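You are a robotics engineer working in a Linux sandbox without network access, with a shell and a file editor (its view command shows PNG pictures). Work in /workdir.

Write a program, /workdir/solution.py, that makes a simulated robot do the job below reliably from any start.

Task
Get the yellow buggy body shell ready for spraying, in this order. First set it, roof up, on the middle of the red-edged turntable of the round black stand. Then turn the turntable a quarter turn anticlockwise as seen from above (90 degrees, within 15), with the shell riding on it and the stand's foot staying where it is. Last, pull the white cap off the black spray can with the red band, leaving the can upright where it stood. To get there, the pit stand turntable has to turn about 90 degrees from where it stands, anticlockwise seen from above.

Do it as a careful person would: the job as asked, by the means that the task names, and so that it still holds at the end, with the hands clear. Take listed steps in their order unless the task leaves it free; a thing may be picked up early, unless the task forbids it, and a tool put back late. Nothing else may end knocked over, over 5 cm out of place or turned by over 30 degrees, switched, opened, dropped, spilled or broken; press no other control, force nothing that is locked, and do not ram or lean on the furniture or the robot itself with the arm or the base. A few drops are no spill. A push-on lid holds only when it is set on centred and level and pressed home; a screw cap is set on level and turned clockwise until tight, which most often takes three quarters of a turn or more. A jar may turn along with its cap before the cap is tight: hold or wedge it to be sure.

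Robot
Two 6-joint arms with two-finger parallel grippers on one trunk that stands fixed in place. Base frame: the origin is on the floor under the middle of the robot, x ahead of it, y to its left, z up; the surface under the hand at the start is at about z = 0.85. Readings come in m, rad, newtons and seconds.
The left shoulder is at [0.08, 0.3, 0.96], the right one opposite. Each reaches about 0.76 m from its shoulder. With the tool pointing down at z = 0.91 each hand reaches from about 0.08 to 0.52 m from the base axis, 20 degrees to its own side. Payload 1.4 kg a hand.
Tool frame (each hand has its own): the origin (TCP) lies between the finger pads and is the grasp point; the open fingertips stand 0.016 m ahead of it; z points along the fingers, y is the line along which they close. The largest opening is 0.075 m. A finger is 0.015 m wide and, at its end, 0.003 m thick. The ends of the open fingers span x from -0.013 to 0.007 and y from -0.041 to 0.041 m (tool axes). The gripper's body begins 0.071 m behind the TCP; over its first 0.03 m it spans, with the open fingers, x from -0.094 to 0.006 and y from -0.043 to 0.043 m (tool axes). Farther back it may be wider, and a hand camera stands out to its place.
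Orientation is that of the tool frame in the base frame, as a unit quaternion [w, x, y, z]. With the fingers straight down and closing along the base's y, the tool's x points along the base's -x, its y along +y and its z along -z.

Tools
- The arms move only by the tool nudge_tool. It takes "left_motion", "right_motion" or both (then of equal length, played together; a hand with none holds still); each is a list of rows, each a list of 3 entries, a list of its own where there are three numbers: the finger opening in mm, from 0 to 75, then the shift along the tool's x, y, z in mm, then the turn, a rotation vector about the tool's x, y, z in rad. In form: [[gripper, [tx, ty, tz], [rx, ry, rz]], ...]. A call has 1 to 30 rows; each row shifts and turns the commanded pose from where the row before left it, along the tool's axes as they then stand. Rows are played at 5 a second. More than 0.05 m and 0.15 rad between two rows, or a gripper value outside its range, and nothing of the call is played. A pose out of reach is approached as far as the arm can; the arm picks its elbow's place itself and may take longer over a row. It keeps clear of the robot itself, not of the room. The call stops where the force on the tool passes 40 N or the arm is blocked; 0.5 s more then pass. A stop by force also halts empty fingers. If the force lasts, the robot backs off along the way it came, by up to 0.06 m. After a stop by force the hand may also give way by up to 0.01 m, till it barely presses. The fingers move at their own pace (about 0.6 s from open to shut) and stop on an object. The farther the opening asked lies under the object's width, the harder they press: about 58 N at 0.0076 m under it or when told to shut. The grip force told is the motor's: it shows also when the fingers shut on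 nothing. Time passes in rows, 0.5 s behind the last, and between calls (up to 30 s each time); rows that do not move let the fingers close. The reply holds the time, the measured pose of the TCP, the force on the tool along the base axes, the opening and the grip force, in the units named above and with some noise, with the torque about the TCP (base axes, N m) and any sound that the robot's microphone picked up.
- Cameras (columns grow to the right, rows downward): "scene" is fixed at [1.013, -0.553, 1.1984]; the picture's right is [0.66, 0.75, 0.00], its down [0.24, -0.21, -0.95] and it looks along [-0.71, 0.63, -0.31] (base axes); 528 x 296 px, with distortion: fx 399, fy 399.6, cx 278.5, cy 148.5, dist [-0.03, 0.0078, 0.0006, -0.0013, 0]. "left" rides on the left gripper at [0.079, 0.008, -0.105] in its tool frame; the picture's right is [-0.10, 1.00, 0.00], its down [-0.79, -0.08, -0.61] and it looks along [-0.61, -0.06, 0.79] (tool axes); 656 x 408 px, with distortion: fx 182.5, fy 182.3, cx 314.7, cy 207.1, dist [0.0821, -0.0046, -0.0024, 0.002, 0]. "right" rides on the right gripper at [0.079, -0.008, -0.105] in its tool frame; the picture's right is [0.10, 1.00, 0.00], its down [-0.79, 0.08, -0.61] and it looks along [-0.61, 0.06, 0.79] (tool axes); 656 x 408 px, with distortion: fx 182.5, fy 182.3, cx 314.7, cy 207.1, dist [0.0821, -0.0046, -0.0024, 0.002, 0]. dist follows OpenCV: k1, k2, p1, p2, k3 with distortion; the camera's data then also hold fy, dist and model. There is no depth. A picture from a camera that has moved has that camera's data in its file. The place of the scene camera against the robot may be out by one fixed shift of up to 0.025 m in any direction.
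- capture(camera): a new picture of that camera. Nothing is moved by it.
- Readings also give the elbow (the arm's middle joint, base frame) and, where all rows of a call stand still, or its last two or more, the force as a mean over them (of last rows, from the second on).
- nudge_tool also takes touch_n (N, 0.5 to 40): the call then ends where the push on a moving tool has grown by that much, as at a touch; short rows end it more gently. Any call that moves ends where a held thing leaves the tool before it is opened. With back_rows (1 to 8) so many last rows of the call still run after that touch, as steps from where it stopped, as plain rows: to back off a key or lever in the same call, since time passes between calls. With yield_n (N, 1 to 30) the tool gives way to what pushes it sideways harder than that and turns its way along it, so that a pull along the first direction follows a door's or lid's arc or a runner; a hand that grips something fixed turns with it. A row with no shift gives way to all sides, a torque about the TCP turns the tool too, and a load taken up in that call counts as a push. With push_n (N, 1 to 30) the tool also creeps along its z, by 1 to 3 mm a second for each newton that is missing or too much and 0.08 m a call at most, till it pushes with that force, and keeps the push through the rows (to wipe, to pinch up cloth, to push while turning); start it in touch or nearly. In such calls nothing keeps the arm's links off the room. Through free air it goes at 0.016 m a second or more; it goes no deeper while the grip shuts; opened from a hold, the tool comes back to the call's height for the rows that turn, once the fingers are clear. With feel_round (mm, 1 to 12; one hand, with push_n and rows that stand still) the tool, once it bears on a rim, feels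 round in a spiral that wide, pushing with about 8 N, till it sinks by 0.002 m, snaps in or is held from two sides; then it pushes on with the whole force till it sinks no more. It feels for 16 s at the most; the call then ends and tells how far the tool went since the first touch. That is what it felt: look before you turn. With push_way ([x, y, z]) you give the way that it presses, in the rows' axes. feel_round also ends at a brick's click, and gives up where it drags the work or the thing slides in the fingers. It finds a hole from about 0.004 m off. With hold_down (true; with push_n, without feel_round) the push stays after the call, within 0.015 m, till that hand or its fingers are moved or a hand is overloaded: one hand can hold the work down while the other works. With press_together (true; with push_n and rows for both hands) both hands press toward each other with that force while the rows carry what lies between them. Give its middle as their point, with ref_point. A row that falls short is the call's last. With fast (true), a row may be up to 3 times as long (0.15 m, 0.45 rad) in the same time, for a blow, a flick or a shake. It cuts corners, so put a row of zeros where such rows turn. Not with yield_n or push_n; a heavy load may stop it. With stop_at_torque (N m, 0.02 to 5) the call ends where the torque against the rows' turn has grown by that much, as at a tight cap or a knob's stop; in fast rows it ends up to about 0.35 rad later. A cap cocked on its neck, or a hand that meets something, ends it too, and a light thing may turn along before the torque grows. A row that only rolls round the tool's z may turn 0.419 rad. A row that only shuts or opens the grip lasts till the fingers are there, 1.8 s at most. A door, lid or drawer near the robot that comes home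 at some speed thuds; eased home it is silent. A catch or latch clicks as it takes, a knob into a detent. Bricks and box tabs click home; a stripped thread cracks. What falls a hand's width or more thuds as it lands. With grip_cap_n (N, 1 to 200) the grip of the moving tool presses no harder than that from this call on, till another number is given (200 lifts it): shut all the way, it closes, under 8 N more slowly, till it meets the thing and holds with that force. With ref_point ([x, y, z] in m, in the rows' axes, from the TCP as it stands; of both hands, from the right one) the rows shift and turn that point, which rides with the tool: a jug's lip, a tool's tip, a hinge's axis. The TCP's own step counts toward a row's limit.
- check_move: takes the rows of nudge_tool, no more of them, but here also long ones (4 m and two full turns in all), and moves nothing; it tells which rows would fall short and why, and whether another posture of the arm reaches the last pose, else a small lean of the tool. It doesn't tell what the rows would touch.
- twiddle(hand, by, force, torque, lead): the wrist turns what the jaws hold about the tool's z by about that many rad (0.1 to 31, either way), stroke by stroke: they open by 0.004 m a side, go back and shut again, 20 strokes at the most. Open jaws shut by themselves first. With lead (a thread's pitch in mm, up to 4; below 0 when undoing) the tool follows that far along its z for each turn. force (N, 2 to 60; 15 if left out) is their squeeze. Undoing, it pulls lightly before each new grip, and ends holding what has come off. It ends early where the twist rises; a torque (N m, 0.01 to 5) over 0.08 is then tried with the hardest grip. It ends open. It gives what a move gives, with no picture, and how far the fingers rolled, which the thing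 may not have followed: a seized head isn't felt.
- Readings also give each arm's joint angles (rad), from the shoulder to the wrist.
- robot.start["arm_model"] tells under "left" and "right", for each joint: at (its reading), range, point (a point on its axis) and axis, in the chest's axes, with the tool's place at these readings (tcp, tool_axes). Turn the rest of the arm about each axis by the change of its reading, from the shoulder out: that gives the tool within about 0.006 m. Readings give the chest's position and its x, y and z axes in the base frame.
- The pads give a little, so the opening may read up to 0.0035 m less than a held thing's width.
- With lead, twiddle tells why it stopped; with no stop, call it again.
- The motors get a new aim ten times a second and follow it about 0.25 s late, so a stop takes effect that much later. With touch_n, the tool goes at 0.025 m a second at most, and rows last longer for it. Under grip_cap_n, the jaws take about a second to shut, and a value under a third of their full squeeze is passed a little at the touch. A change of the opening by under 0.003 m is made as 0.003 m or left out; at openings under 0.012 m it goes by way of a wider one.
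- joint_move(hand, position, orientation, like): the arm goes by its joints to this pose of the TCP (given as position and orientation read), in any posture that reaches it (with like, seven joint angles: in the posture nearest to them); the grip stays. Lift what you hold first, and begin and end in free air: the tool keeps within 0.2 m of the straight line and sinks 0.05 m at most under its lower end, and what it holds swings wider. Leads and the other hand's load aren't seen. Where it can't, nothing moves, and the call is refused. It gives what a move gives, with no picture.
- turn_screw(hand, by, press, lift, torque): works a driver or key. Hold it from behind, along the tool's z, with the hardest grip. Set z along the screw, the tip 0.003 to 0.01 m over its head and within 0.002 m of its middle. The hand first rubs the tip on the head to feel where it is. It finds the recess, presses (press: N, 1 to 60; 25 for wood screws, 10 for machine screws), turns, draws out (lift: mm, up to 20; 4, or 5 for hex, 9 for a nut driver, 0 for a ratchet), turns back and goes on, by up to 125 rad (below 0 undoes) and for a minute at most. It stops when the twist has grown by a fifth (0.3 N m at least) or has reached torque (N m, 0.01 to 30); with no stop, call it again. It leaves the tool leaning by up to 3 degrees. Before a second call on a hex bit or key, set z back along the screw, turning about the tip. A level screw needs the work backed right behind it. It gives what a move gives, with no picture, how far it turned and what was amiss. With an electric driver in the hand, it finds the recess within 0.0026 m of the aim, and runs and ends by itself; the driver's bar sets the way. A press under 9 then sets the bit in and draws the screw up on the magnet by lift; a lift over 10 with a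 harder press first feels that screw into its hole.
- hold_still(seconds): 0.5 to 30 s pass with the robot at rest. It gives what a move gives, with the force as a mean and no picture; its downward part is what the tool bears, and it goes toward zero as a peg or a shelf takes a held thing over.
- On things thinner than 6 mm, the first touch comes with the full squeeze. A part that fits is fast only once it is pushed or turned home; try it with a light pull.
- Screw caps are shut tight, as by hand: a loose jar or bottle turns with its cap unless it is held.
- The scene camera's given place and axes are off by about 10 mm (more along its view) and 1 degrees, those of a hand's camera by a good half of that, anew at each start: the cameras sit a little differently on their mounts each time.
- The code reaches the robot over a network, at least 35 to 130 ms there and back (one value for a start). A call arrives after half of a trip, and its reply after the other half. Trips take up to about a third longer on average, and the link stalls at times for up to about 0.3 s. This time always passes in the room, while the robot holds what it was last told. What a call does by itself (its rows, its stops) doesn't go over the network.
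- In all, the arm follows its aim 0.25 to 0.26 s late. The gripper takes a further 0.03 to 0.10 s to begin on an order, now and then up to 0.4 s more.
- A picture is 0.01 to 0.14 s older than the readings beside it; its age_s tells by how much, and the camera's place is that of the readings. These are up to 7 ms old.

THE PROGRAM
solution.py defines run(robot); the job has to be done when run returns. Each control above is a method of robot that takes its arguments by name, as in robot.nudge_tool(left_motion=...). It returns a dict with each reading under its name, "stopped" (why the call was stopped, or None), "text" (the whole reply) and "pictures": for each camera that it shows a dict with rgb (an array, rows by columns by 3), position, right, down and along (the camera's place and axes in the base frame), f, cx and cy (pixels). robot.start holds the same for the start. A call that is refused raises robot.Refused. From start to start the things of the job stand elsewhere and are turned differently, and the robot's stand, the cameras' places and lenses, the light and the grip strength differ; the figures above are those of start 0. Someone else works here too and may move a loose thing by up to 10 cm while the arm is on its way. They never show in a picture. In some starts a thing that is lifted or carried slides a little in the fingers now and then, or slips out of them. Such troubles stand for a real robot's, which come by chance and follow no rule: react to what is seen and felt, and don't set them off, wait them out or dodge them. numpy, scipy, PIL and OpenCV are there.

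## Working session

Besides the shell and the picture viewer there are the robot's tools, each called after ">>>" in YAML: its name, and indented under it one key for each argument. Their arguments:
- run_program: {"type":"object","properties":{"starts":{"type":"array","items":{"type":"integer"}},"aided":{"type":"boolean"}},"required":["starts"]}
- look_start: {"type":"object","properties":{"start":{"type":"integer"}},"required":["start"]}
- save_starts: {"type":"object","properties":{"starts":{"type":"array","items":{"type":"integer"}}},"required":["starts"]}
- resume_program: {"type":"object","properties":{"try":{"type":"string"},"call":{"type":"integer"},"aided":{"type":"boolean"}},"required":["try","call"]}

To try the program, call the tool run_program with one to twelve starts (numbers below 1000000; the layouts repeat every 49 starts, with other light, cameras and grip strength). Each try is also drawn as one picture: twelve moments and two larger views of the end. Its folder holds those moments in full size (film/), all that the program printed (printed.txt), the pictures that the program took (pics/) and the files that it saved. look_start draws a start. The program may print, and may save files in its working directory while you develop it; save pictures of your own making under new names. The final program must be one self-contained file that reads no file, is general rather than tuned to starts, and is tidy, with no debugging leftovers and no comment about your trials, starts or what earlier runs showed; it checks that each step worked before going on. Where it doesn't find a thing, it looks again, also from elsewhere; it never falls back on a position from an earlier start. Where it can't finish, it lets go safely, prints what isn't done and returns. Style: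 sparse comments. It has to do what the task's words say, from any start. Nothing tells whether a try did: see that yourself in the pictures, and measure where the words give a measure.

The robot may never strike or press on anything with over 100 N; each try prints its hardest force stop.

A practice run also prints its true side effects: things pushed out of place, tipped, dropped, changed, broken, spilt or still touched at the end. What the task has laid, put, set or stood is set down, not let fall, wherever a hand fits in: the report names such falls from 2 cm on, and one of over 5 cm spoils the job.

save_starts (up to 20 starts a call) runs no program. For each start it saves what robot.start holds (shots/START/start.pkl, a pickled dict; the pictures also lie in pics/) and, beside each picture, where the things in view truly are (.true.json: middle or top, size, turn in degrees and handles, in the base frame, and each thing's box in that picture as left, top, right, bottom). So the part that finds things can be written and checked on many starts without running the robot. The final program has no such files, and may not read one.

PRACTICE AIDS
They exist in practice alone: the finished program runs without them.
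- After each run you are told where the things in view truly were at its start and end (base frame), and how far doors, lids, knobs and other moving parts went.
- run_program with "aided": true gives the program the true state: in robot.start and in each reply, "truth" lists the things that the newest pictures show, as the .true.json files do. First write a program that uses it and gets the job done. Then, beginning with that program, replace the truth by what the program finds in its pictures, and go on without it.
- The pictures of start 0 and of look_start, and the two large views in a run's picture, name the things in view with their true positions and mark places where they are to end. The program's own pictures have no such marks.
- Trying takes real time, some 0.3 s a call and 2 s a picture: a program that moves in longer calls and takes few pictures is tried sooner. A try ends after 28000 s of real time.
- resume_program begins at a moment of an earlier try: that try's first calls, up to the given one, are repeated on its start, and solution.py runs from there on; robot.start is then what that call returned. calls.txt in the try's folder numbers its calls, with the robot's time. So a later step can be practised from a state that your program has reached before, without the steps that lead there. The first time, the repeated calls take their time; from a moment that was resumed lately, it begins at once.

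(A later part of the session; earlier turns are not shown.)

>>> run_program:
  starts: [3024,3025,3026,3027,3028,3029,3030,3031,3032,3033,3034,3035]
  aided: false

```text
start 3024: the program ran to its end; ended at 322 s after 186 calls; force stops 0; side effects: none; picture: runs/080_start3024/film.png
truly, at the start (base frame, m): buggy body shell middle [0.639, -0.268, 0.872], turned 46.0 degrees; pit stand top top [0.62, -0.05, 0.902], turned -90.0 degrees; pit stand turntable middle [0.62, -0.05, 0.897], turned to -0.0 degrees (shut 0.0, open 360.0); red spray paint can middle [0.587, 0.081, 0.939], turned 157.0 degrees; lid middle [0.587, 0.081, 1.023], turned 157.0 degrees; pit stand middle [0.62, -0.05, 0.871], turned -90.0 degrees; kitchen scale tare button middle [0.754, 0.185, 0.869], slid to -0.0 (shut 0.0, open 0.002); ribbed front wheel middle [0.788, -0.352, 0.877], turned -3.0 degrees; front suspension arm middle [0.786, -0.386, 0.875], turned to -0.1 degrees (shut -2.0, open 11.0); tie rod middle [0.802, -0.381, 0.877], slid to -0.0 (shut -0.007, open 0.007); front suspension arm middle [0.788, -0.463, 0.875], turned to -0.1 degrees (shut -2.0, open 11.0); steering rack middle [0.802, -0.424, 0.87], slid to -0.0 (shut -0.007, open 0.007); steering bellcrank middle [0.814, -0.414, 0.872], turned to -0.0 degrees (shut -25.0, open 25.0); pliers middle [0.738, 0.008, 0.858], turned -84.0 degrees; ribbed front wheel middle [0.79, -0.5, 0.877], turned 0.0 degrees; servo tester switch middle [0.822, -0.161, 0.868], slid to 0.0 (shut 0.0, open 0.008)
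truly, at the end (base frame, m): buggy body shell middle [0.616, -0.046, 0.924], turned -137.0 degrees; pit stand top top [0.62, -0.05, 0.902], turned -8.0 degrees; pit stand turntable middle [0.62, -0.05, 0.897], turned to 82.0 degrees (shut 0.0, open 360.0); red spray paint can middle [0.585, 0.08, 0.939], turned 156.0 degrees; lid middle [0.536, -0.165, 0.876], turned 117.0 degrees
truly, parts that move: pit stand turntable turns from 0 (shut) to 360 (open) degrees: -0 at the start, -0 to 82 on the way, 82 at the end; kitchen scale tare button slides from 0 (shut) to 2 (open) mm: -0 at the start, -0 to -0 on the way, -0 at the end; front suspension arm turns from -2 (shut) to 11 (open) degrees: -0.1 at the start, -0.1 to -0.1 on the way, -0.1 at the end; tie rod slides from -7 (shut) to 7 (open) mm: -0 at the start, -0 to -0 on the way, -0 at the end; front suspension arm turns from -2 (shut) to 11 (open) degrees: -0.1 at the start, -0.1 to -0.1 on the way, -0.1 at the end; steering rack slides from -7 (shut) to 7 (open) mm: -0 at the start, -0 to -0 on the way, -0 at the end; steering bellcrank turns from -25 (shut) to 25 (open) degrees: -0 at the start, -0 to -0 on the way, -0 at the end; servo tester switch slides from 0 (shut) to 8 (open) mm: 0 at the start, 0 to 0 on the way, 0 at the end

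start 3025: the program ran to its end; ended at 303 s after 177 calls; force stops 0; side effects: none; picture: runs/080_start3025/film.png
truly, at the start (base frame, m): buggy body shell middle [0.479, -0.268, 0.872], turned -153.0 degrees; pit stand top top [0.57, -0.05, 0.902], turned -90.0 degrees; pit stand turntable middle [0.57, -0.05, 0.897], turned to -0.0 degrees (shut 0.0, open 360.0); red spray paint can middle [0.574, 0.246, 0.939], turned 116.0 degrees; lid middle [0.574, 0.246, 1.023], turned 116.0 degrees; kitchen scale tare button middle [0.704, 0.185, 0.869], slid to -0.0 (shut 0.0, open 0.002); pit stand middle [0.57, -0.05, 0.871], turned -90.0 degrees; kitchen scale middle [0.79, 0.24, 0.859], turned -90.0 degrees; pliers middle [0.688, 0.008, 0.858], turned -84.0 degrees; front suspension arm middle [0.736, -0.386, 0.875], turned to -0.1 degrees (shut -2.0, open 11.0); steering knuckle middle [0.738, -0.358, 0.877], turned to -0.0 degrees (shut -25.0, open 25.0); ribbed front wheel middle [0.738, -0.352, 0.877], turned -3.0 degrees
truly, at the end (base frame, m): buggy body shell middle [0.577, -0.056, 0.924], turned 49.0 degrees; pit stand top top [0.57, -0.05, 0.902], turned -2.0 degrees; pit stand turntable middle [0.57, -0.05, 0.897], turned to 88.3 degrees (shut 0.0, open 360.0); red spray paint can middle [0.573, 0.242, 0.939], turned 114.0 degrees; lid middle [0.444, 0.061, 0.876], turned 41.0 degrees
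truly, parts that move: pit stand turntable turns from 0 (shut) to 360 (open) degrees: -0 at the start, -1.3 to 88.3 on the way, 88.3 at the end; kitchen scale tare button slides from 0 (shut) to 2 (open) mm: -0 at the start, -0 to -0 on the way, -0 at the end; front suspension arm turns from -2 (shut) to 11 (open) degrees: -0.1 at the start, -0.1 to -0.1 on the way, -0.1 at the end; steering knuckle turns from -25 (shut) to 25 (open) degrees: -0 at the start, -0 to -0 on the way, -0 at the end; servo tester switch slides from 0 (shut) to 8 (open) mm: 0 at the start, 0 to 0 on the way, 0 at the end; servo tester knob turns from -70 (shut) to 70 (open) degrees: -0 at the start, -0 to -0 on the way, -0 at the end; front suspension arm turns from -2 (shut) to 11 (open) degrees: -0.1 at the start, -0.1 to -0.1 on the way, -0.1 at the end; front suspension arm turns from -2 (shut) to 11 (open) degrees: -0.1 at the start, -0.1 to -0.1 on the way, -0.1 at the end

start 3026: the program ran to its end; ended at 235 s after 132 calls; force stops 0; side effects: none; picture: runs/080_start3026/film.png
truly, at the start (base frame, m): buggy body shell middle [0.478, -0.258, 0.872], turned 6.0 degrees; pit stand top top [0.57, -0.05, 0.902], turned -90.0 degrees; pit stand turntable middle [0.57, -0.05, 0.897], turned to -0.0 degrees (shut 0.0, open 360.0); red spray paint can middle [0.481, 0.243, 0.939], turned -67.0 degrees; lid middle [0.481, 0.243, 1.023], turned -67.0 degrees; pit stand middle [0.57, -0.05, 0.871], turned -90.0 degrees; ribbed front wheel middle [0.738, -0.352, 0.877], turned -3.0 degrees; front suspension arm middle [0.736, -0.386, 0.875], turned to -0.1 degrees (shut -2.0, open 11.0); front suspension arm middle [0.738, -0.463, 0.875], turned to -0.1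 degrees (shut -2.0, open 11.0); ribbed front wheel middle [0.74, -0.5, 0.877], turned 0.0 degrees; servo tester switch middle [0.772, -0.161, 0.868], slid to 0.0 (shut 0.0, open 0.008); kitchen scale tare button middle [0.704, 0.185, 0.869], slid to -0.0 (shut 0.0, open 0.002); servo tester knob middle [0.789, -0.165, 0.872], turned to -0.0 degrees (shut -70.0, open 70.0); servo tester middle [0.79, -0.165, 0.86], turned -90.0 degrees; servo lead middle [0.813, -0.384, 0.872]; pliers middle [0.688, 0.008, 0.858], turned -84.0 degrees
truly, at the end (base frame, m): buggy body shell middle [0.577, -0.055, 0.924], turned 51.0 degrees; pit stand top top [0.57, -0.05, 0.902], turned 2.0 degrees; pit stand turntable middle [0.57, -0.05, 0.897], turned to 91.9 degrees (shut 0.0, open 360.0); red spray paint can middle [0.481, 0.243, 0.939], turned -67.0 degrees; lid middle [0.466, 0.095, 0.876], turned -123.0 degrees
truly, parts that move: pit stand turntable turns from 0 (shut) to 360 (open) degrees: -0 at the start, -0.1 to 91.9 on the way, 91.9 at the end; front suspension arm turns from -2 (shut) to 11 (open) degrees: -0.1 at the start, -0.1 to -0.1 on the way, -0.1 at the end; front suspension arm turns from -2 (shut) to 11 (open) degrees: -0.1 at the start, -0.1 to -0.1 on the way, -0.1 at the end; servo tester switch slides from 0 (shut) to 8 (open) mm: 0 at the start, 0 to 0 on the way, 0 at the end; kitchen scale tare button slides from 0 (shut) to 2 (open) mm: -0 at the start, -0 to -0 on the way, -0 at the end; servo tester knob turns from -70 (shut) to 70 (open) degrees: -0 at the start, -0 to -0 on the way, -0 at the end; front suspension arm turns from -2 (shut) to 11 (open) degrees: -0.1 at the start, -0.1 to -0.1 on the way, -0.1 at the end; tie rod slides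 from -7 (shut) to 7 (open) mm: -0 at the start, -0 to -0 on the way, -0 at the end

start 3027: the program ran to its end; ended at 262 s after 151 calls; force stops 0; side effects: none; picture: runs/080_start3027/film.png
truly, at the start (base frame, m): buggy body shell middle [0.566, -0.258, 0.872], turned -3.0 degrees; pit stand top top [0.57, -0.05, 0.902], turned -90.0 degrees; pit stand turntable middle [0.57, -0.05, 0.897], turned to -0.0 degrees (shut 0.0, open 360.0); red spray paint can middle [0.446, 0.222, 0.939], turned 36.0 degrees; lid middle [0.446, 0.222, 1.023], turned 36.0 degrees; pit stand middle [0.57, -0.05, 0.871], turned -90.0 degrees; ribbed front wheel middle [0.738, -0.352, 0.877], turned -3.0 degrees; front suspension arm middle [0.736, -0.386, 0.875], turned to -0.1 degrees (shut -2.0, open 11.0); front suspension arm middle [0.738, -0.463, 0.875], turned to -0.1 degrees (shut -2.0, open 11.0); steering bellcrank middle [0.764, -0.414, 0.872], turned to -0.0 degrees (shut -25.0, open 25.0); steering bellcrank middle [0.765, -0.434, 0.872], turned to -0.0 degrees (shut -25.0, open 25.0); steering knuckle middle [0.74, -0.49, 0.877], turned to -0.0 degrees (shut -25.0, open 25.0); tie rod middle [0.755, -0.468, 0.877], slid to -0.0 (shut -0.007, open 0.007); ribbed front wheel middle [0.74, -0.5, 0.877], turned 0.0 degrees; servo tester switch middle [0.772, -0.161, 0.868], slid to 0.0 (shut 0.0, open 0.008); drag link middle [0.778, -0.442, 0.879], slid to -0.0 (shut -0.006, open 0.006)
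truly, at the end (base frame, m): buggy body shell middle [0.578, -0.057, 0.924], turned 47.0 degrees; pit stand top top [0.57, -0.05, 0.902], turned -2.0 degrees; pit stand turntable middle [0.57, -0.05, 0.897], turned to 87.6 degrees (shut 0.0, open 360.0); red spray paint can middle [0.446, 0.222, 0.939], turned 36.0 degrees; lid middle [0.451, 0.075, 0.876], turned -12.0 degrees
truly, parts that move: pit stand turntable turns from 0 (shut) to 360 (open) degrees: -0 at the start, -0.2 to 87.6 on the way, 87.6 at the end; front suspension arm turns from -2 (shut) to 11 (open) degrees: -0.1 at the start, -0.1 to -0.1 on the way, -0.1 at the end; front suspension arm turns from -2 (shut) to 11 (open) degrees: -0.1 at the start, -0.1 to -0.1 on the way, -0.1 at the end; steering bellcrank turns from -25 (shut) to 25 (open) degrees: -0 at the start, -0 to -0 on the way, -0 at the end; steering bellcrank turns from -25 (shut) to 25 (open) degrees: -0 at the start, -0 to -0 on the way, -0 at the end; steering knuckle turns from -25 (shut) to 25 (open) degrees: -0 at the start, -0 to -0 on the way, -0 at the end; tie rod slides from -7 (shut) to 7 (open) mm: -0 at the start, -0 to -0 on the way, -0 at the end; servo tester switch slides from 0 (shut) to 8 (open) mm: 0 at the start, 0 to 0 on the way, 0 at the end

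start 3028: the program ran to its end; ended at 295 s after 164 calls; force stops 0; side effects: none; picture: runs/080_start3028/film.png
truly, at the start (base frame, m): buggy body shell middle [0.411, -0.358, 0.872], turned -158.0 degrees; pit stand top top [0.52, -0.05, 0.902], turned -90.0 degrees; pit stand turntable middle [0.52, -0.05, 0.897], turned to -0.0 degrees (shut 0.0, open 360.0); red spray paint can middle [0.379, 0.168, 0.939], turned -100.0 degrees; lid middle [0.379, 0.168, 1.023], turned -100.0 degrees; kitchen scale middle [0.74, 0.24, 0.859], turned -90.0 degrees; pliers middle [0.638, 0.008, 0.858], turned -84.0 degrees; pit stand middle [0.52, -0.05, 0.871], turned -90.0 degrees; ribbed front wheel middle [0.69, -0.5, 0.877], turned 0.0 degrees; front suspension arm middle [0.688, -0.463, 0.875], turned to -0.1 degrees (shut -2.0, open 11.0); tie rod middle [0.705, -0.468, 0.877], slid to -0.0 (shut -0.007, open 0.007); front suspension arm middle [0.686, -0.386, 0.875], turned to -0.1 degrees (shut -2.0, open 11.0); steering rack middle [0.702, -0.424, 0.87], slid to -0.0 (shut -0.007, open 0.007); steering bellcrank middle [0.715, -0.434, 0.872], turned to -0.0 degrees (shut -25.0, open 25.0); steering bellcrank middle [0.714, -0.414, 0.872], turned to -0.0 degrees (shut -25.0, open 25.0); ribbed front wheel middle [0.688, -0.352, 0.877], turned -3.0 degrees
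truly, at the end (base frame, m): buggy body shell middle [0.526, -0.058, 0.924], turned 47.0 degrees; pit stand top top [0.52, -0.05, 0.902], turned -3.0 degrees; pit stand turntable middle [0.52, -0.05, 0.897], turned to 86.6 degrees (shut 0.0, open 360.0); red spray paint can middle [0.379, 0.168, 0.939], turned -100.0 degrees; lid middle [0.446, -0.171, 0.876], turned -157.0 degrees; ribbed front wheel middle [0.688, -0.352, 0.877], turned -3.0 degrees; front suspension arm middle [0.686, -0.386, 0.875], turned to -0.1 degrees (shut -2.0, open 11.0); pit stand middle [0.52, -0.05, 0.871], turned -90.0 degrees; front suspension arm middle [0.688, -0.463, 0.875], turned to -0.1 degrees (shut -2.0, open 11.0); kitchen scale tare button middle [0.654, 0.185, 0.869], slid to -0.0 (shut 0.0, open 0.002); steering rack middle [0.702, -0.424, 0.87], slid to -0.0 (shut -0.007, open 0.007)
truly, parts that move: pit stand turntable turns from 0 (shut) to 360 (open) degrees: -0 at the start, -0.1 to 86.6 on the way, 86.6 at the end; front suspension arm turns from -2 (shut) to 11 (open) degrees: -0.1 at the start, -0.1 to -0.1 on the way, -0.1 at the end; tie rod slides from -7 (shut) to 7 (open) mm: -0 at the start, -0 to -0 on the way, -0 at the end; front suspension arm turns from -2 (shut) to 11 (open) degrees: -0.1 at the start, -0.1 to -0.1 on the way, -0.1 at the end; steering rack slides from -7 (shut) to 7 (open) mm: -0 at the start, -0 to -0 on the way, -0 at the end; steering bellcrank turns from -25 (shut) to 25 (open) degrees: -0 at the start, -0 to -0 on the way, -0 at the end; steering bellcrank turns from -25 (shut) to 25 (open) degrees: -0 at the start, -0 to -0 on the way, -0 at the end; drag link slides from -6 (shut) to 6 (open) mm: -0 at the start, -0 to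 -0 on the way, -0 at the end
Trying again: the shell slides in the fingers

start 3029: the program ran to its end; ended at 367 s after 211 calls; force stops 0; side effects: none; picture: runs/080_start3029/film.png
truly, at the start (base frame, m): buggy body shell middle [0.593, -0.458, 0.872], turned -43.0 degrees; pit stand top top [0.62, -0.1, 0.902], turned -90.0 degrees; pit stand turntable middle [0.62, -0.1, 0.897], turned to -0.0 degrees (shut 0.0, open 360.0); red spray paint can middle [0.629, 0.095, 0.939], turned 138.0 degrees; lid middle [0.629, 0.095, 1.023], turned 138.0 degrees; kitchen scale tare button middle [0.754, 0.135, 0.869], slid to -0.0 (shut 0.0, open 0.002)
truly, at the end (base frame, m): buggy body shell middle [0.628, -0.107, 0.924], turned 52.0 degrees; pit stand top top [0.62, -0.1, 0.902], turned 1.0 degrees; pit stand turntable middle [0.62, -0.1, 0.897], turned to 90.8 degrees (shut 0.0, open 360.0); red spray paint can middle [0.629, 0.095, 0.939], turned 138.0 degrees; lid middle [0.507, 0.03, 0.876], turned 114.0 degrees
truly, parts that move: pit stand turntable turns from 0 (shut) to 360 (open) degrees: -0 at the start, -1.3 to 90.8 on the way, 90.8 at the end; kitchen scale tare button slides from 0 (shut) to 2 (open) mm: -0 at the start, -0 to -0 on the way, -0 at the end; servo tester knob turns from -70 (shut) to 70 (open) degrees: -0 at the start, -0 to -0 on the way, -0 at the end; front suspension arm turns from -2 (shut) to 11 (open) degrees: -0.1 at the start, -0.1 to -0.1 on the way, -0.1 at the end; servo tester switch slides from 0 (shut) to 8 (open) mm: 0 at the start, 0 to 0 on the way, 0 at the end; front suspension arm turns from -2 (shut) to 11 (open) degrees: -0.1 at the start, -0.1 to -0.1 on the way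, -0.1 at the end; front suspension arm turns from -2 (shut) to 11 (open) degrees: -0.1 at the start, -0.1 to -0.1 on the way, -0.1 at the end; steering bellcrank turns from -25 (shut) to 25 (open) degrees: -0 at the start, -0 to -0 on the way, -0 at the end
Trying again: a move was stopped: stopped in row 8 (right hand): the held thing left the tool; the commanded pose is now the measured one
Trying again: a move was stopped: stopped in row 8 (right hand): the held thing left the tool; the commanded pose is now the measured one
Trying again: the shell slides in the fingers

start 3030: the program ran to its end; ended at 408 s after 235 calls; force stops 0; side effects: none; picture: runs/080_start3030/film.png
truly, at the start (base frame, m): buggy body shell middle [0.631, -0.315, 0.872], turned -149.0 degrees; pit stand top top [0.62, -0.1, 0.902], turned -90.0 degrees; pit stand turntable middle [0.62, -0.1, 0.897], turned to -0.0 degrees (shut 0.0, open 360.0); red spray paint can middle [0.584, 0.042, 0.939], turned -58.0 degrees; pit stand middle [0.62, -0.1, 0.871], turned -90.0 degrees; lid middle [0.584, 0.042, 1.023], turned -58.0 degrees; kitchen scale tare button middle [0.754, 0.135, 0.869], slid to -0.0 (shut 0.0, open 0.002); ribbed front wheel middle [0.788, -0.402, 0.877], turned -3.0 degrees; front suspension arm middle [0.786, -0.436, 0.875], turned to -0.1 degrees (shut -2.0, open 11.0); tie rod middle [0.802, -0.431, 0.877], slid to -0.0 (shut -0.007, open 0.007); pliers middle [0.738, -0.042, 0.858], turned -84.0 degrees; servo tester switch middle [0.822, -0.211, 0.868], slid to 0.0 (shut 0.0, open 0.008); front suspension arm middle [0.788, -0.513, 0.875], turned to -0.1 degrees (shut -2.0, open 11.0); servo tester knob middle [0.839, -0.215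, 0.872], turned to -0.0 degrees (shut -70.0, open 70.0)
truly, at the end (base frame, m): buggy body shell middle [0.633, -0.106, 0.924], turned 61.0 degrees; pit stand top top [0.621, -0.1, 0.902], turned 12.0 degrees; pit stand turntable middle [0.621, -0.1, 0.897], turned to 101.9 degrees (shut 0.0, open 360.0); red spray paint can middle [0.579, 0.044, 0.939], turned -59.0 degrees; lid middle [0.535, -0.21, 0.876], turned -102.0 degrees
truly, parts that move: pit stand turntable turns from 0 (shut) to 360 (open) degrees: -0 at the start, -1.8 to 101.9 on the way, 101.9 at the end; kitchen scale tare button slides from 0 (shut) to 2 (open) mm: -0 at the start, -0 to -0 on the way, -0 at the end; front suspension arm turns from -2 (shut) to 11 (open) degrees: -0.1 at the start, -0.1 to -0.1 on the way, -0.1 at the end; tie rod slides from -7 (shut) to 7 (open) mm: -0 at the start, -0 to -0 on the way, -0 at the end; servo tester switch slides from 0 (shut) to 8 (open) mm: 0 at the start, 0 to 0 on the way, 0 at the end; front suspension arm turns from -2 (shut) to 11 (open) degrees: -0.1 at the start, -0.1 to -0.1 on the way, -0.1 at the end; servo tester knob turns from -70 (shut) to 70 (open) degrees: -0 at the start, -0 to -0 on the way, -0 at the end; steering knuckle turns from -25 (shut) to 25 (open) degrees: -0 at the start, -0 to -0 on the way, -0 at the end
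Trying again: a move was stopped: stopped in row 3 (right hand): the held thing left the tool; the commanded pose is now the measured one

start 3031: the program ran to its end; ended at 255 s after 148 calls; force stops 0; side effects: none; picture: runs/080_start3031/film.png
truly, at the start (base frame, m): buggy body shell middle [0.571, -0.324, 0.872], turned -4.0 degrees; pit stand top top [0.57, -0.1, 0.902], turned -90.0 degrees; pit stand turntable middle [0.57, -0.1, 0.897], turned to -0.0 degrees (shut 0.0, open 360.0); red spray paint can middle [0.605, 0.153, 0.939], turned -166.0 degrees; lid middle [0.605, 0.153, 1.023], turned -166.0 degrees; kitchen scale tare button middle [0.704, 0.135, 0.869], slid to -0.0 (shut 0.0, open 0.002); kitchen scale middle [0.79, 0.19, 0.859], turned -90.0 degrees; front suspension arm middle [0.738, -0.513, 0.875], turned to -0.1 degrees (shut -2.0, open 11.0); ribbed front wheel middle [0.74, -0.55, 0.877], turned 0.0 degrees; pit stand middle [0.57, -0.1, 0.871], turned -90.0 degrees; pliers middle [0.688, -0.042, 0.858], turned -84.0 degrees; front suspension arm middle [0.736, -0.436, 0.875], turned to -0.1 degrees (shut -2.0, open 11.0); tie rod middle [0.755, -0.518, 0.877], slid to -0.0 (shut -0.007, open 0.007); steering rack middle [0.752, -0.474, 0.87], slid to -0.0 (shut -0.007, open 0.007)
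truly, at the end (base frame, m): buggy body shell middle [0.578, -0.105, 0.924], turned 47.0 degrees; pit stand top top [0.57, -0.1, 0.902], turned -1.0 degrees; pit stand turntable middle [0.57, -0.1, 0.897], turned to 88.8 degrees (shut 0.0, open 360.0); red spray paint can middle [0.606, 0.153, 0.939], turned -166.0 degrees; lid middle [0.494, 0.062, 0.876], turned 170.0 degrees; pit stand middle [0.57, -0.1, 0.871], turned -90.0 degrees
truly, parts that move: pit stand turntable turns from 0 (shut) to 360 (open) degrees: -0 at the start, -0 to 88.8 on the way, 88.8 at the end; kitchen scale tare button slides from 0 (shut) to 2 (open) mm: -0 at the start, -0 to -0 on the way, -0 at the end; front suspension arm turns from -2 (shut) to 11 (open) degrees: -0.1 at the start, -0.1 to -0.1 on the way, -0.1 at the end; front suspension arm turns from -2 (shut) to 11 (open) degrees: -0.1 at the start, -0.1 to -0.1 on the way, -0.1 at the end; tie rod slides from -7 (shut) to 7 (open) mm: -0 at the start, -0 to -0 on the way, -0 at the end; steering rack slides from -7 (shut) to 7 (open) mm: -0 at the start, -0 to -0 on the way, -0 at the end; servo tester switch slides from 0 (shut) to 8 (open) mm: 0 at the start, 0 to 0 on the way, 0 at the end; servo tester knob turns from -70 (shut) to 70 (open) degrees: -0 at the start, -0 to -0 on the way, -0 at the end

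start 3032: the program ran to its end; ended at 227 s after 127 calls; force stops 0; side effects: none; picture: runs/080_start3032/film.png
truly, at the start (base frame, m): buggy body shell middle [0.545, -0.308, 0.872], turned -59.0 degrees; pit stand top top [0.62, -0.1, 0.902], turned -90.0 degrees; pit stand turntable middle [0.62, -0.1, 0.897], turned to -0.0 degrees (shut 0.0, open 360.0); red spray paint can middle [0.539, 0.11, 0.939], turned -158.0 degrees; lid middle [0.539, 0.11, 1.023], turned -158.0 degrees
truly, at the end (base frame, m): buggy body shell middle [0.63, -0.108, 0.924], turned 53.0 degrees; pit stand top top [0.62, -0.1, 0.902], turned 3.0 degrees; pit stand turntable middle [0.62, -0.1, 0.897], turned to 93.0 degrees (shut 0.0, open 360.0); red spray paint can middle [0.54, 0.11, 0.939], turned -158.0 degrees; lid middle [0.532, -0.216, 0.876], turned 154.0 degrees
truly, parts that move: pit stand turntable turns from 0 (shut) to 360 (open) degrees: -0 at the start, -0 to 93 on the way, 93 at the end; servo tester knob turns from -70 (shut) to 70 (open) degrees: -0 at the start, -0 to -0 on the way, -0 at the end; front suspension arm turns from -2 (shut) to 11 (open) degrees: -0.1 at the start, -0.1 to -0.1 on the way, -0.1 at the end; steering bellcrank turns from -25 (shut) to 25 (open) degrees: -0 at the start, -0 to -0 on the way, -0 at the end; steering bellcrank turns from -25 (shut) to 25 (open) degrees: -0 at the start, -0 to -0 on the way, -0 at the end; front suspension arm turns from -2 (shut) to 11 (open) degrees: -0.1 at the start, -0.1 to -0.1 on the way, -0.1 at the end; servo tester switch slides from 0 (shut) to 8 (open) mm: 0 at the start, 0 to 0 on the way, 0 at the end; front suspension arm turns from -2 (shut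) to 11 (open) degrees: -0.1 at the start, -0.1 to -0.1 on the way, -0.1 at the end

start 3033: the program ran to its end; ended at 228 s after 132 calls; force stops 0; side effects: none; picture: runs/080_start3033/film.png
truly, at the start (base frame, m): buggy body shell middle [0.579, -0.311, 0.872], turned 43.0 degrees; pit stand top top [0.57, -0.1, 0.902], turned -90.0 degrees; pit stand turntable middle [0.57, -0.1, 0.897], turned to -0.0 degrees (shut 0.0, open 360.0); red spray paint can middle [0.551, 0.097, 0.939], turned 122.0 degrees; pit stand middle [0.57, -0.1, 0.871], turned -90.0 degrees; lid middle [0.551, 0.097, 1.023], turned 122.0 degrees; kitchen scale tare button middle [0.704, 0.135, 0.869], slid to -0.0 (shut 0.0, open 0.002); ribbed front wheel middle [0.738, -0.402, 0.877], turned -3.0 degrees; front suspension arm middle [0.736, -0.436, 0.875], turned to -0.1 degrees (shut -2.0, open 11.0); tie rod middle [0.752, -0.431, 0.877], slid to -0.0 (shut -0.007, open 0.007); servo tester switch middle [0.772, -0.211, 0.868], slid to 0.0 (shut 0.0, open 0.008); pliers middle [0.688, -0.042, 0.858], turned -84.0 degrees; servo tester knob middle [0.789, -0.215, 0.872], turned to -0.0 degrees (shut -70.0, open 70.0); front suspension arm middle [0.738, -0.513, 0.875], turned to -0.1 degrees (shut -2.0, open 11.0); servo tester middle [0.79, -0.215, 0.86], turned -90.0 degrees; kitchen scale middle [0.79, 0.19, 0.859], turned -90.0 degrees
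truly, at the end (base frame, m): buggy body shell middle [0.566, -0.094, 0.924], turned -132.0 degrees; pit stand top top [0.57, -0.1, 0.902], turned -1.0 degrees; pit stand turntable middle [0.57, -0.1, 0.897], turned to 88.6 degrees (shut 0.0, open 360.0); red spray paint can middle [0.552, 0.097, 0.939], turned 122.0 degrees; lid middle [0.488, -0.22, 0.876], turned 73.0 degrees; pit stand middle [0.57, -0.1, 0.871], turned -90.0 degrees
truly, parts that move: pit stand turntable turns from 0 (shut) to 360 (open) degrees: -0 at the start, -0.4 to 88.6 on the way, 88.6 at the end; kitchen scale tare button slides from 0 (shut) to 2 (open) mm: -0 at the start, -0 to -0 on the way, -0 at the end; front suspension arm turns from -2 (shut) to 11 (open) degrees: -0.1 at the start, -0.1 to -0.1 on the way, -0.1 at the end; tie rod slides from -7 (shut) to 7 (open) mm: -0 at the start, -0 to -0 on the way, -0 at the end; servo tester switch slides from 0 (shut) to 8 (open) mm: 0 at the start, 0 to 0 on the way, 0 at the end; servo tester knob turns from -70 (shut) to 70 (open) degrees: -0 at the start, -0 to -0 on the way, -0 at the end; front suspension arm turns from -2 (shut) to 11 (open) degrees: -0.1 at the start, -0.1 to -0.1 on the way, -0.1 at the end; steering knuckle turns from -25 (shut) to 25 (open) degrees: -0 at the start, -0 to -0 on the way, -0 at the end

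start 3034: the program ran to its end; ended at 302 s after 180 calls; force stops 0; side effects: none; picture: runs/080_start3034/film.png
truly, at the start (base frame, m): buggy body shell middle [0.556, -0.329, 0.872], turned 82.0 degrees; pit stand top top [0.62, -0.05, 0.902], turned -90.0 degrees; pit stand turntable middle [0.62, -0.05, 0.897], turned to -0.0 degrees (shut 0.0, open 360.0); red spray paint can middle [0.568, 0.268, 0.939], turned 179.0 degrees; lid middle [0.568, 0.268, 1.023], turned 179.0 degrees
truly, at the end (base frame, m): buggy body shell middle [0.617, -0.048, 0.924], turned -122.0 degrees; pit stand top top [0.62, -0.05, 0.902], turned 6.0 degrees; pit stand turntable middle [0.62, -0.05, 0.897], turned to 96.3 degrees (shut 0.0, open 360.0); red spray paint can middle [0.565, 0.265, 0.939], turned 177.0 degrees; lid middle [0.541, -0.165, 0.876], turned 116.0 degrees
truly, parts that move: pit stand turntable turns from 0 (shut) to 360 (open) degrees: -0 at the start, -0.1 to 96.3 on the way, 96.3 at the end; servo tester switch slides from 0 (shut) to 8 (open) mm: 0 at the start, 0 to 0 on the way, 0 at the end; servo tester knob turns from -70 (shut) to 70 (open) degrees: -0 at the start, -0 to -0 on the way, -0 at the end; front suspension arm turns from -2 (shut) to 11 (open) degrees: -0.1 at the start, -0.1 to -0.1 on the way, -0.1 at the end; tie rod slides from -7 (shut) to 7 (open) mm: -0 at the start, -0 to -0 on the way, -0 at the end; front suspension arm turns from -2 (shut) to 11 (open) degrees: -0.1 at the start, -0.1 to -0.1 on the way, -0.1 at the end; front suspension arm turns from -2 (shut) to 11 (open) degrees: -0.1 at the start, -0.1 to -0.1 on the way, -0.1 at the end; steering bellcrank turns from -25 (shut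) to 25 (open) degrees: -0 at the start, -0 to -0 on the way, -0 at the end

start 3035: the program ran to its end; ended at 423 s after 209 calls; force stops 0; side effects: none; picture: runs/080_start3035/film.png
truly, at the start (base frame, m): buggy body shell middle [0.604, -0.329, 0.872], turned 70.0 degrees; pit stand top top [0.62, -0.05, 0.902], turned -90.0 degrees; pit stand turntable middle [0.62, -0.05, 0.897], turned to -0.0 degrees (shut 0.0, open 360.0); red spray paint can middle [0.495, 0.119, 0.939], turned -151.0 degrees; lid middle [0.495, 0.119, 1.023], turned -151.0 degrees; kitchen scale tare button middle [0.754, 0.185, 0.869], slid to -0.0 (shut 0.0, open 0.002); pit stand middle [0.62, -0.05, 0.871], turned -90.0 degrees; pliers middle [0.738, 0.008, 0.858], turned -84.0 degrees; kitchen scale middle [0.84, 0.24, 0.859], turned -90.0 degrees
truly, at the end (base frame, m): buggy body shell middle [0.614, -0.045, 0.924], turned -130.0 degrees; pit stand top top [0.62, -0.05, 0.902], turned 4.0 degrees; pit stand turntable middle [0.62, -0.05, 0.897], turned to 93.5 degrees (shut 0.0, open 360.0); red spray paint can middle [0.496, 0.119, 0.939], turned -152.0 degrees; lid middle [0.521, -0.166, 0.876], turned 160.0 degrees
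truly, parts that move: pit stand turntable turns from 0 (shut) to 360 (open) degrees: -0 at the start, -0.7 to 93.5 on the way, 93.5 at the end; kitchen scale tare button slides from 0 (shut) to 2 (open) mm: -0 at the start, -0 to -0 on the way, -0 at the end; steering knuckle turns from -25 (shut) to 25 (open) degrees: -0 at the start, -0 to -0 on the way, -0 at the end; front suspension arm turns from -2 (shut) to 11 (open) degrees: -0.1 at the start, -0.1 to -0.1 on the way, -0.1 at the end; tie rod slides from -7 (shut) to 7 (open) mm: -0 at the start, -0 to -0 on the way, -0 at the end; front suspension arm turns from -2 (shut) to 11 (open) degrees: -0.1 at the start, -0.1 to -0.1 on the way, -0.1 at the end; servo tester switch slides from 0 (shut) to 8 (open) mm: 0 at the start, 0 to 0 on the way, 0 at the end; steering knuckle turns from -25 (shut) to 25 (open) degrees: -0 at the start, -0 to -0 on the way, -0 at the end
Trying again: a move was stopped: stopped in row 26 (right hand): the held thing left the tool; the commanded pose is now the measured one
Trying again: the shell slides in the fingers
Trying again: a move was stopped: stopped in row 7 (right hand): the held thing left the tool; the commanded pose is now the measured one
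```

```bash
cd /workdir && cmp solution.py final_v3.py && echo same && ls runs | tail -15 && cat runs/080_start3030/printed.txt | head -50
```

```text
same
078_start3023
079_start3001
079_start3017
080_start3024
080_start3025
080_start3026
080_start3027
080_start3028
080_start3029
080_start3030
080_start3031
080_start3032
080_start3033
080_start3034
080_start3035
Trying again: a move was stopped: stopped in row 3 (right hand): the held thing left the tool; the commanded pose is now the measured one
```

View /workdir/runs/080_start3030/film.png

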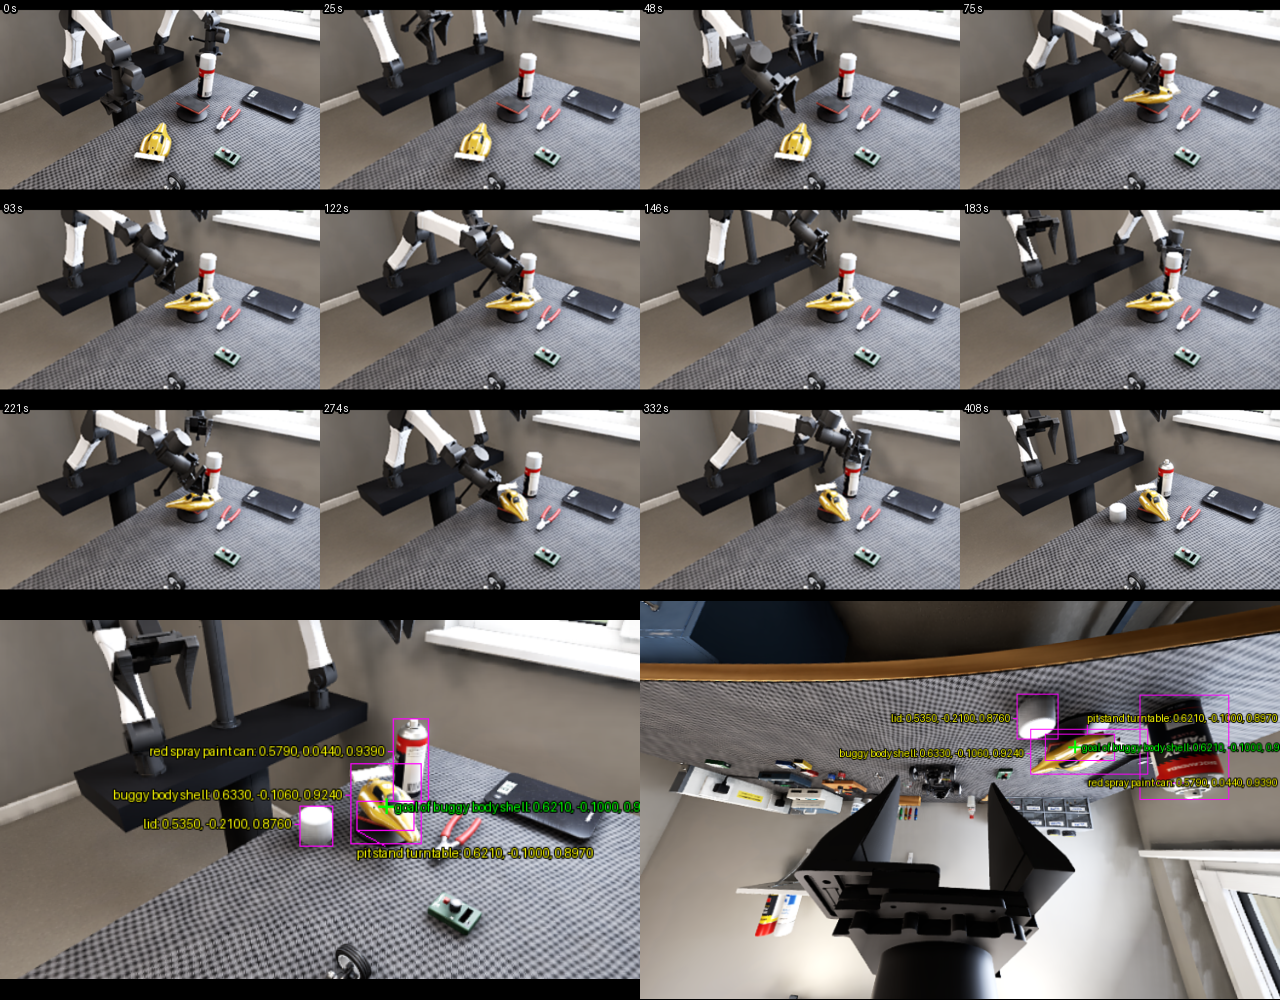

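```bash
cd /workdir && wc -l runs/080_start3030/calls.txt && cut -c1-150 runs/080_start3030/calls.txt | awk 'NR>25' | head -150
```

```text
235 runs/080_start3030/calls.txt
26 55.8 s nudge_tool
27 57.0 s nudge_tool
28 58.0 s nudge_tool
29 58.9 s nudge_tool
30 62.3 s nudge_tool
31 68.9 s nudge_tool
32 70.7 s nudge_tool
33 71.9 s nudge_tool
34 74.5 s nudge_tool
35 74.6 s capture
36 75.8 s nudge_tool
37 75.9 s capture
38 77.5 s nudge_tool
39 78.4 s nudge_tool
40 79.2 s nudge_tool
41 80.0 s nudge_tool
42 81.4 s nudge_tool
43 82.2 s nudge_tool
44 84.2 s nudge_tool
45 85.6 s nudge_tool
46 90.2 s nudge_tool
47 92.5 s nudge_tool
48 92.6 s capture
49 101.7 s nudge_tool
50 101.8 s capture
51 106.8 s nudge_tool
52 106.8 s capture
53 108.5 s nudge_tool
54 109.9 s nudge_tool
55 110.7 s nudge_tool
56 111.5 s nudge_tool
57 112.3 s nudge_tool
58 113.1 s nudge_tool
59 113.9 s nudge_tool
60 114.7 s nudge_tool
61 118.3 s nudge_tool
62 120.2 s nudge_tool
63 121.6 s nudge_tool
64 123.0 s nudge_tool
65 124.6 s nudge_tool
66 125.6 s nudge_tool
67 130.0 s nudge_tool
68 134.5 s nudge_tool
69 138.4 s nudge_tool
70 138.4 s capture
71 145.9 s nudge_tool
72 146.0 s capture
73 150.9 s nudge_tool
74 155.0 s nudge_tool
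75 155.1 s capture
76 158.7 s nudge_tool
77 159.6 s nudge_tool
78 159.7 s capture
79 161.4 s nudge_tool
80 162.2 s nudge_tool
81 163.6 s nudge_tool
82 164.8 s nudge_tool
83 165.8 s nudge_tool
84 167.4 s nudge_tool
85 169.6 s nudge_tool
86 170.4 s nudge_tool
87 171.2 s nudge_tool
88 172.0 s nudge_tool
89 173.8 s nudge_tool
90 174.6 s nudge_tool
91 175.3 s nudge_tool
92 177.7 s nudge_tool
93 178.5 s nudge_tool
94 179.3 s nudge_tool
95 181.3 s nudge_tool
96 182.1 s nudge_tool
97 183.0 s nudge_tool
98 183.8 s nudge_tool
99 184.8 s nudge_tool
100 185.8 s nudge_tool
101 186.8 s nudge_tool
102 187.7 s nudge_tool
103 189.1 s nudge_tool
104 193.2 s nudge_tool
105 198.0 s nudge_tool
106 198.1 s capture
107 201.9 s nudge_tool
108 202.0 s capture
109 209.4 s nudge_tool
110 209.5 s capture
111 218.2 s nudge_tool
112 218.3 s capture
113 219.9 s nudge_tool
114 220.7 s nudge_tool
115 221.9 s nudge_tool
116 222.8 s nudge_tool
117 223.6 s nudge_tool
118 224.4 s nudge_tool
119 228.0 s nudge_tool
120 229.2 s nudge_tool
121 230.5 s nudge_tool
122 231.4 s nudge_tool
123 231.4 s capture
124 232.7 s nudge_tool
125 233.6 s nudge_tool
126 233.6 s capture
127 235.3 s nudge_tool
128 236.1 s nudge_tool
129 236.8 s nudge_tool
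130 237.6 s nudge_tool
131 239.0 s nudge_tool
132 239.8 s nudge_tool
133 241.0 s nudge_tool
134 242.4 s nudge_tool
135 246.0 s nudge_tool
136 249.3 s nudge_tool
137 249.3 s capture
138 252.7 s nudge_tool
139 254.7 s nudge_tool
140 254.8 s capture
141 256.8 s nudge_tool
142 257.5 s nudge_tool
143 258.9 s nudge_tool
144 259.7 s nudge_tool
145 260.9 s nudge_tool
146 261.7 s nudge_tool
147 263.1 s nudge_tool
148 264.1 s nudge_tool
149 265.9 s nudge_tool
150 266.7 s nudge_tool
151 268.2 s nudge_tool
152 269.1 s nudge_tool
153 270.7 s nudge_tool
154 272.3 s nudge_tool
155 273.1 s nudge_tool
156 274.5 s nudge_tool
157 275.3 s nudge_tool
158 276.4 s nudge_tool
159 277.4 s nudge_tool
160 279.2 s nudge_tool
161 281.1 s nudge_tool
162 282.5 s nudge_tool
163 284.6 s nudge_tool
164 284.7 s capture
165 298.0 s nudge_tool
166 298.1 s capture
167 303.2 s nudge_tool
168 303.2 s capture
169 305.9 s nudge_tool
170 306.7 s nudge_tool
171 307.4 s nudge_tool
172 307.5 s capture
173 310.1 s nudge_tool
174 310.9 s nudge_tool
175 311.0 s capture
```

```bash
cd /workdir && grep -n "^def \|^class \|    def " dev/job.py && wc -l dev/*.py
```

```text
7:class Job:
8:    def __init__(self, robot):
22:    def check(self, stopped):
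26:    def travel(self, arm, goal):
36:    def arrive(self, arm, T, **options):
40:    def lookout(self, arm, reach, inward, tilt=0.65):
45:    def park(self, arm):
48:    def look(self, arm, calibrate=False):
54:    def on_stand(self):
57:    def leans(self):
60:    def spot(self, sight, name):
72:    def glimpse_can(self, sight):
84:    def spot_shell(self, sight):
102:    def follow_shell(self, sight, least):
111:    def spot_stand(self, sight):
119:    def follow_stand(self, sight):
138:    def search(self, name):
149:    def locate(self, arm, name, heading=None, tilt=0.7, beside=(), busy=(), **coming):
172:    def align_left(self, name, *args, **options):
183:    def look_round(self, arm, name, plan):
194:    def rise(self, arm):
205:    def survey(self):
222:    def can_is_near(self):
225:    def measure_stand(self):
233:    def measure_load(self):
245:    def is_set(self, within):
251:    def set_shell(self, within=WELL_SET):
282:    def pinch_shell(self, G, force, deeper):
313:    def release_shell(self):
320:    def drag_shell(self, path):
330:    def skim_shell(self, path):
340:    def carry_shell(self, H, D):
376:    def line_up(self, D):
406:    def turned(self):
409:    def next_turn(self):
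414:    def turn_plate(self):
444:    def push_plate(self, arm, path):
477:    def face_can(self, arm, H):
493:    def take(self, arm, G, force):
503:    def take_can(self, H):
512:    def feel_can(self):
518:    def move_can(self, M):
536:    def withdraw(self, arm):
547:    def locate_can_left(self):
550:    def shift_can(self, *wishes):
565:    def carry_can(self, M):
574:    def clear_can(self, D, angle, *more):
585:    def pull_cap(self):
619:    def pop_cap(self):
644:    def put_cap(self):
671:    def restore_can(self):
685:    def review(self):
690:    def let_go(self):
716:    def leave(self):
722:    def attempt(self, step, tries=10):
737:def run(robot):
   189 dev/arm.py
    48 dev/arm0.py
   187 dev/arm_c10.py
   187 dev/arm_c15.py
   189 dev/arm_c16.py
   144 dev/arm_c6.py
    18 dev/ba2.py
    93 dev/ba3.py
    91 dev/base.py
   110 dev/bench.py
   103 dev/bench_c10.py
    35 dev/body.py
    34 dev/body_c15.py
    56 dev/cam.py
    66 dev/dbg.py
    90 dev/dry.py
    18 dev/e1.py
    50 dev/e2.py
    22 dev/e3.py
    26 dev/e4.py
    25 dev/e5.py
    36 dev/e6.py
    33 dev/e7.py
    14 dev/e8.py
    18 dev/e9.py
    40 dev/edges.py
    77 dev/fing_ba.py
    60 dev/hand.py
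    60 dev/hand_c16.py
   752 dev/job.py
   484 dev/job1.py
   581 dev/job2.py
   642 dev/job_c10.py
   667 dev/job_c11.py
   672 dev/job_c12.py
   686 dev/job_c13.py
   733 dev/job_c14.py
   745 dev/job_c15.py
   751 dev/job_c16.py
   598 dev/job_c6.py
   129 dev/kin.py
   124 dev/kin_c6.py
    15 dev/mkset.py
    28 dev/newcan.py
   364 dev/plan.py
   273 dev/plan1.py
   319 dev/plan_c10.py
   333 dev/plan_c12.py
   358 dev/plan_c13.py
   364 dev/plan_c14.py
   363 dev/plan_c15.py
   364 dev/plan_c16.py
   307 dev/plan_c6.py
    33 dev/probe10.py
    14 dev/probe11.py
    17 dev/probe12.py
    14 dev/probe13.py
    24 dev/probe14.py
    24 dev/probe15.py
    29 dev/probe16.py
    24 dev/probe17.py
    13 dev/probe18.py
    19 dev/probe19.py
    14 dev/probe9.py
     4 dev/rt.py
    14 dev/runviews.py
    26 dev/shell0.py
    61 dev/shell_ba.py
    10 dev/shelldata.py
    18 dev/shellviews.py
     5 dev/sub.py
     8 dev/sv.py
    16 dev/t1.py
    13 dev/t10.py
    14 dev/t100.py
     8 dev/t101.py
    29 dev/t102.py
    11 dev/t11.py
     9 dev/t110.py
    11 dev/t111.py
    24 dev/t112.py
     8 dev/t113.py
    53 dev/t12.py
     8 dev/t120.py
     8 dev/t121.py
    17 dev/t13.py
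    15 dev/t130.py
    12 dev/t131.py
     6 dev/t132.py
    10 dev/t133.py
    12 dev/t134.py
    10 dev/t135.py
    14 dev/t2.py
     8 dev/t20.py
    20 dev/t21.py
    10 dev/t22.py
    20 dev/t23.py
    26 dev/t24.py
    11 dev/t3.py
    10 dev/t30.py
    10 dev/t31.py
    16 dev/t32.py
    13 dev/t33.py
    31 dev/t34.py
    15 dev/t35.py
     6 dev/t36.py
     9 dev/t37.py
    15 dev/t38.py
     8 dev/t39.py
    14 dev/t4.py
    13 dev/t40.py
    16 dev/t41.py
    26 dev/t42.py
     7 dev/t43.py
     6 dev/t44.py
     8 dev/t45.py
     9 dev/t46.py
     6 dev/t47.py
     7 dev/t48.py
    18 dev/t49.py
     6 dev/t5.py
    16 dev/t50.py
    11 dev/t51.py
     9 dev/t52.py
    14 dev/t53.py
    16 dev/t54.py
     9 dev/t6.py
    10 dev/t60.py
     6 dev/t61.py
    10 dev/t62.py
    22 dev/t63.py
    14 dev/t64.py
     6 dev/t65.py
    17 dev/t66.py
    13 dev/t67.py
     7 dev/t68.py
     8 dev/t69.py
    10 dev/t7.py
    39 dev/t70.py
    13 dev/t71.py
    18 dev/t8.py
    24 dev/t80.py
    31 dev/t81.py
    19 dev/t82.py
    38 dev/t83.py
    36 dev/t84.py
    12 dev/t85.py
    20 dev/t86.py
    12 dev/t87.py
     5 dev/t88.py
    14 dev/t89.py
    18 dev/t9.py
     7 dev/t90.py
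    27 dev/t91.py
    26 dev/t92.py
    13 dev/t93.py
     8 dev/t94.py
    10 dev/t95.py
    12 dev/t96.py
     7 dev/t97.py
     9 dev/t98.py
    23 dev/t99.py
    21 dev/t_kin.py
    26 dev/t_reach.py
   472 dev/things.py
   349 dev/things0.py
   353 dev/things1.py
   355 dev/things2.py
   369 dev/things3.py
   432 dev/things_c10.py
   461 dev/things_c13.py
   462 dev/things_c14.py
   478 dev/things_c16.py
   388 dev/things_c6.py
    12 dev/u1.py
    16 dev/u2.py
    11 dev/u3.py
    25 dev/u4.py
     9 dev/u5.py
    10 dev/w1.py
    12 dev/w2.py
    13 dev/w3.py
    20 dev/w4.py
    12 dev/w5.py
    13 dev/w6.py
    68 dev/weave.py
    28 dev/x1.py
 18868 total
```

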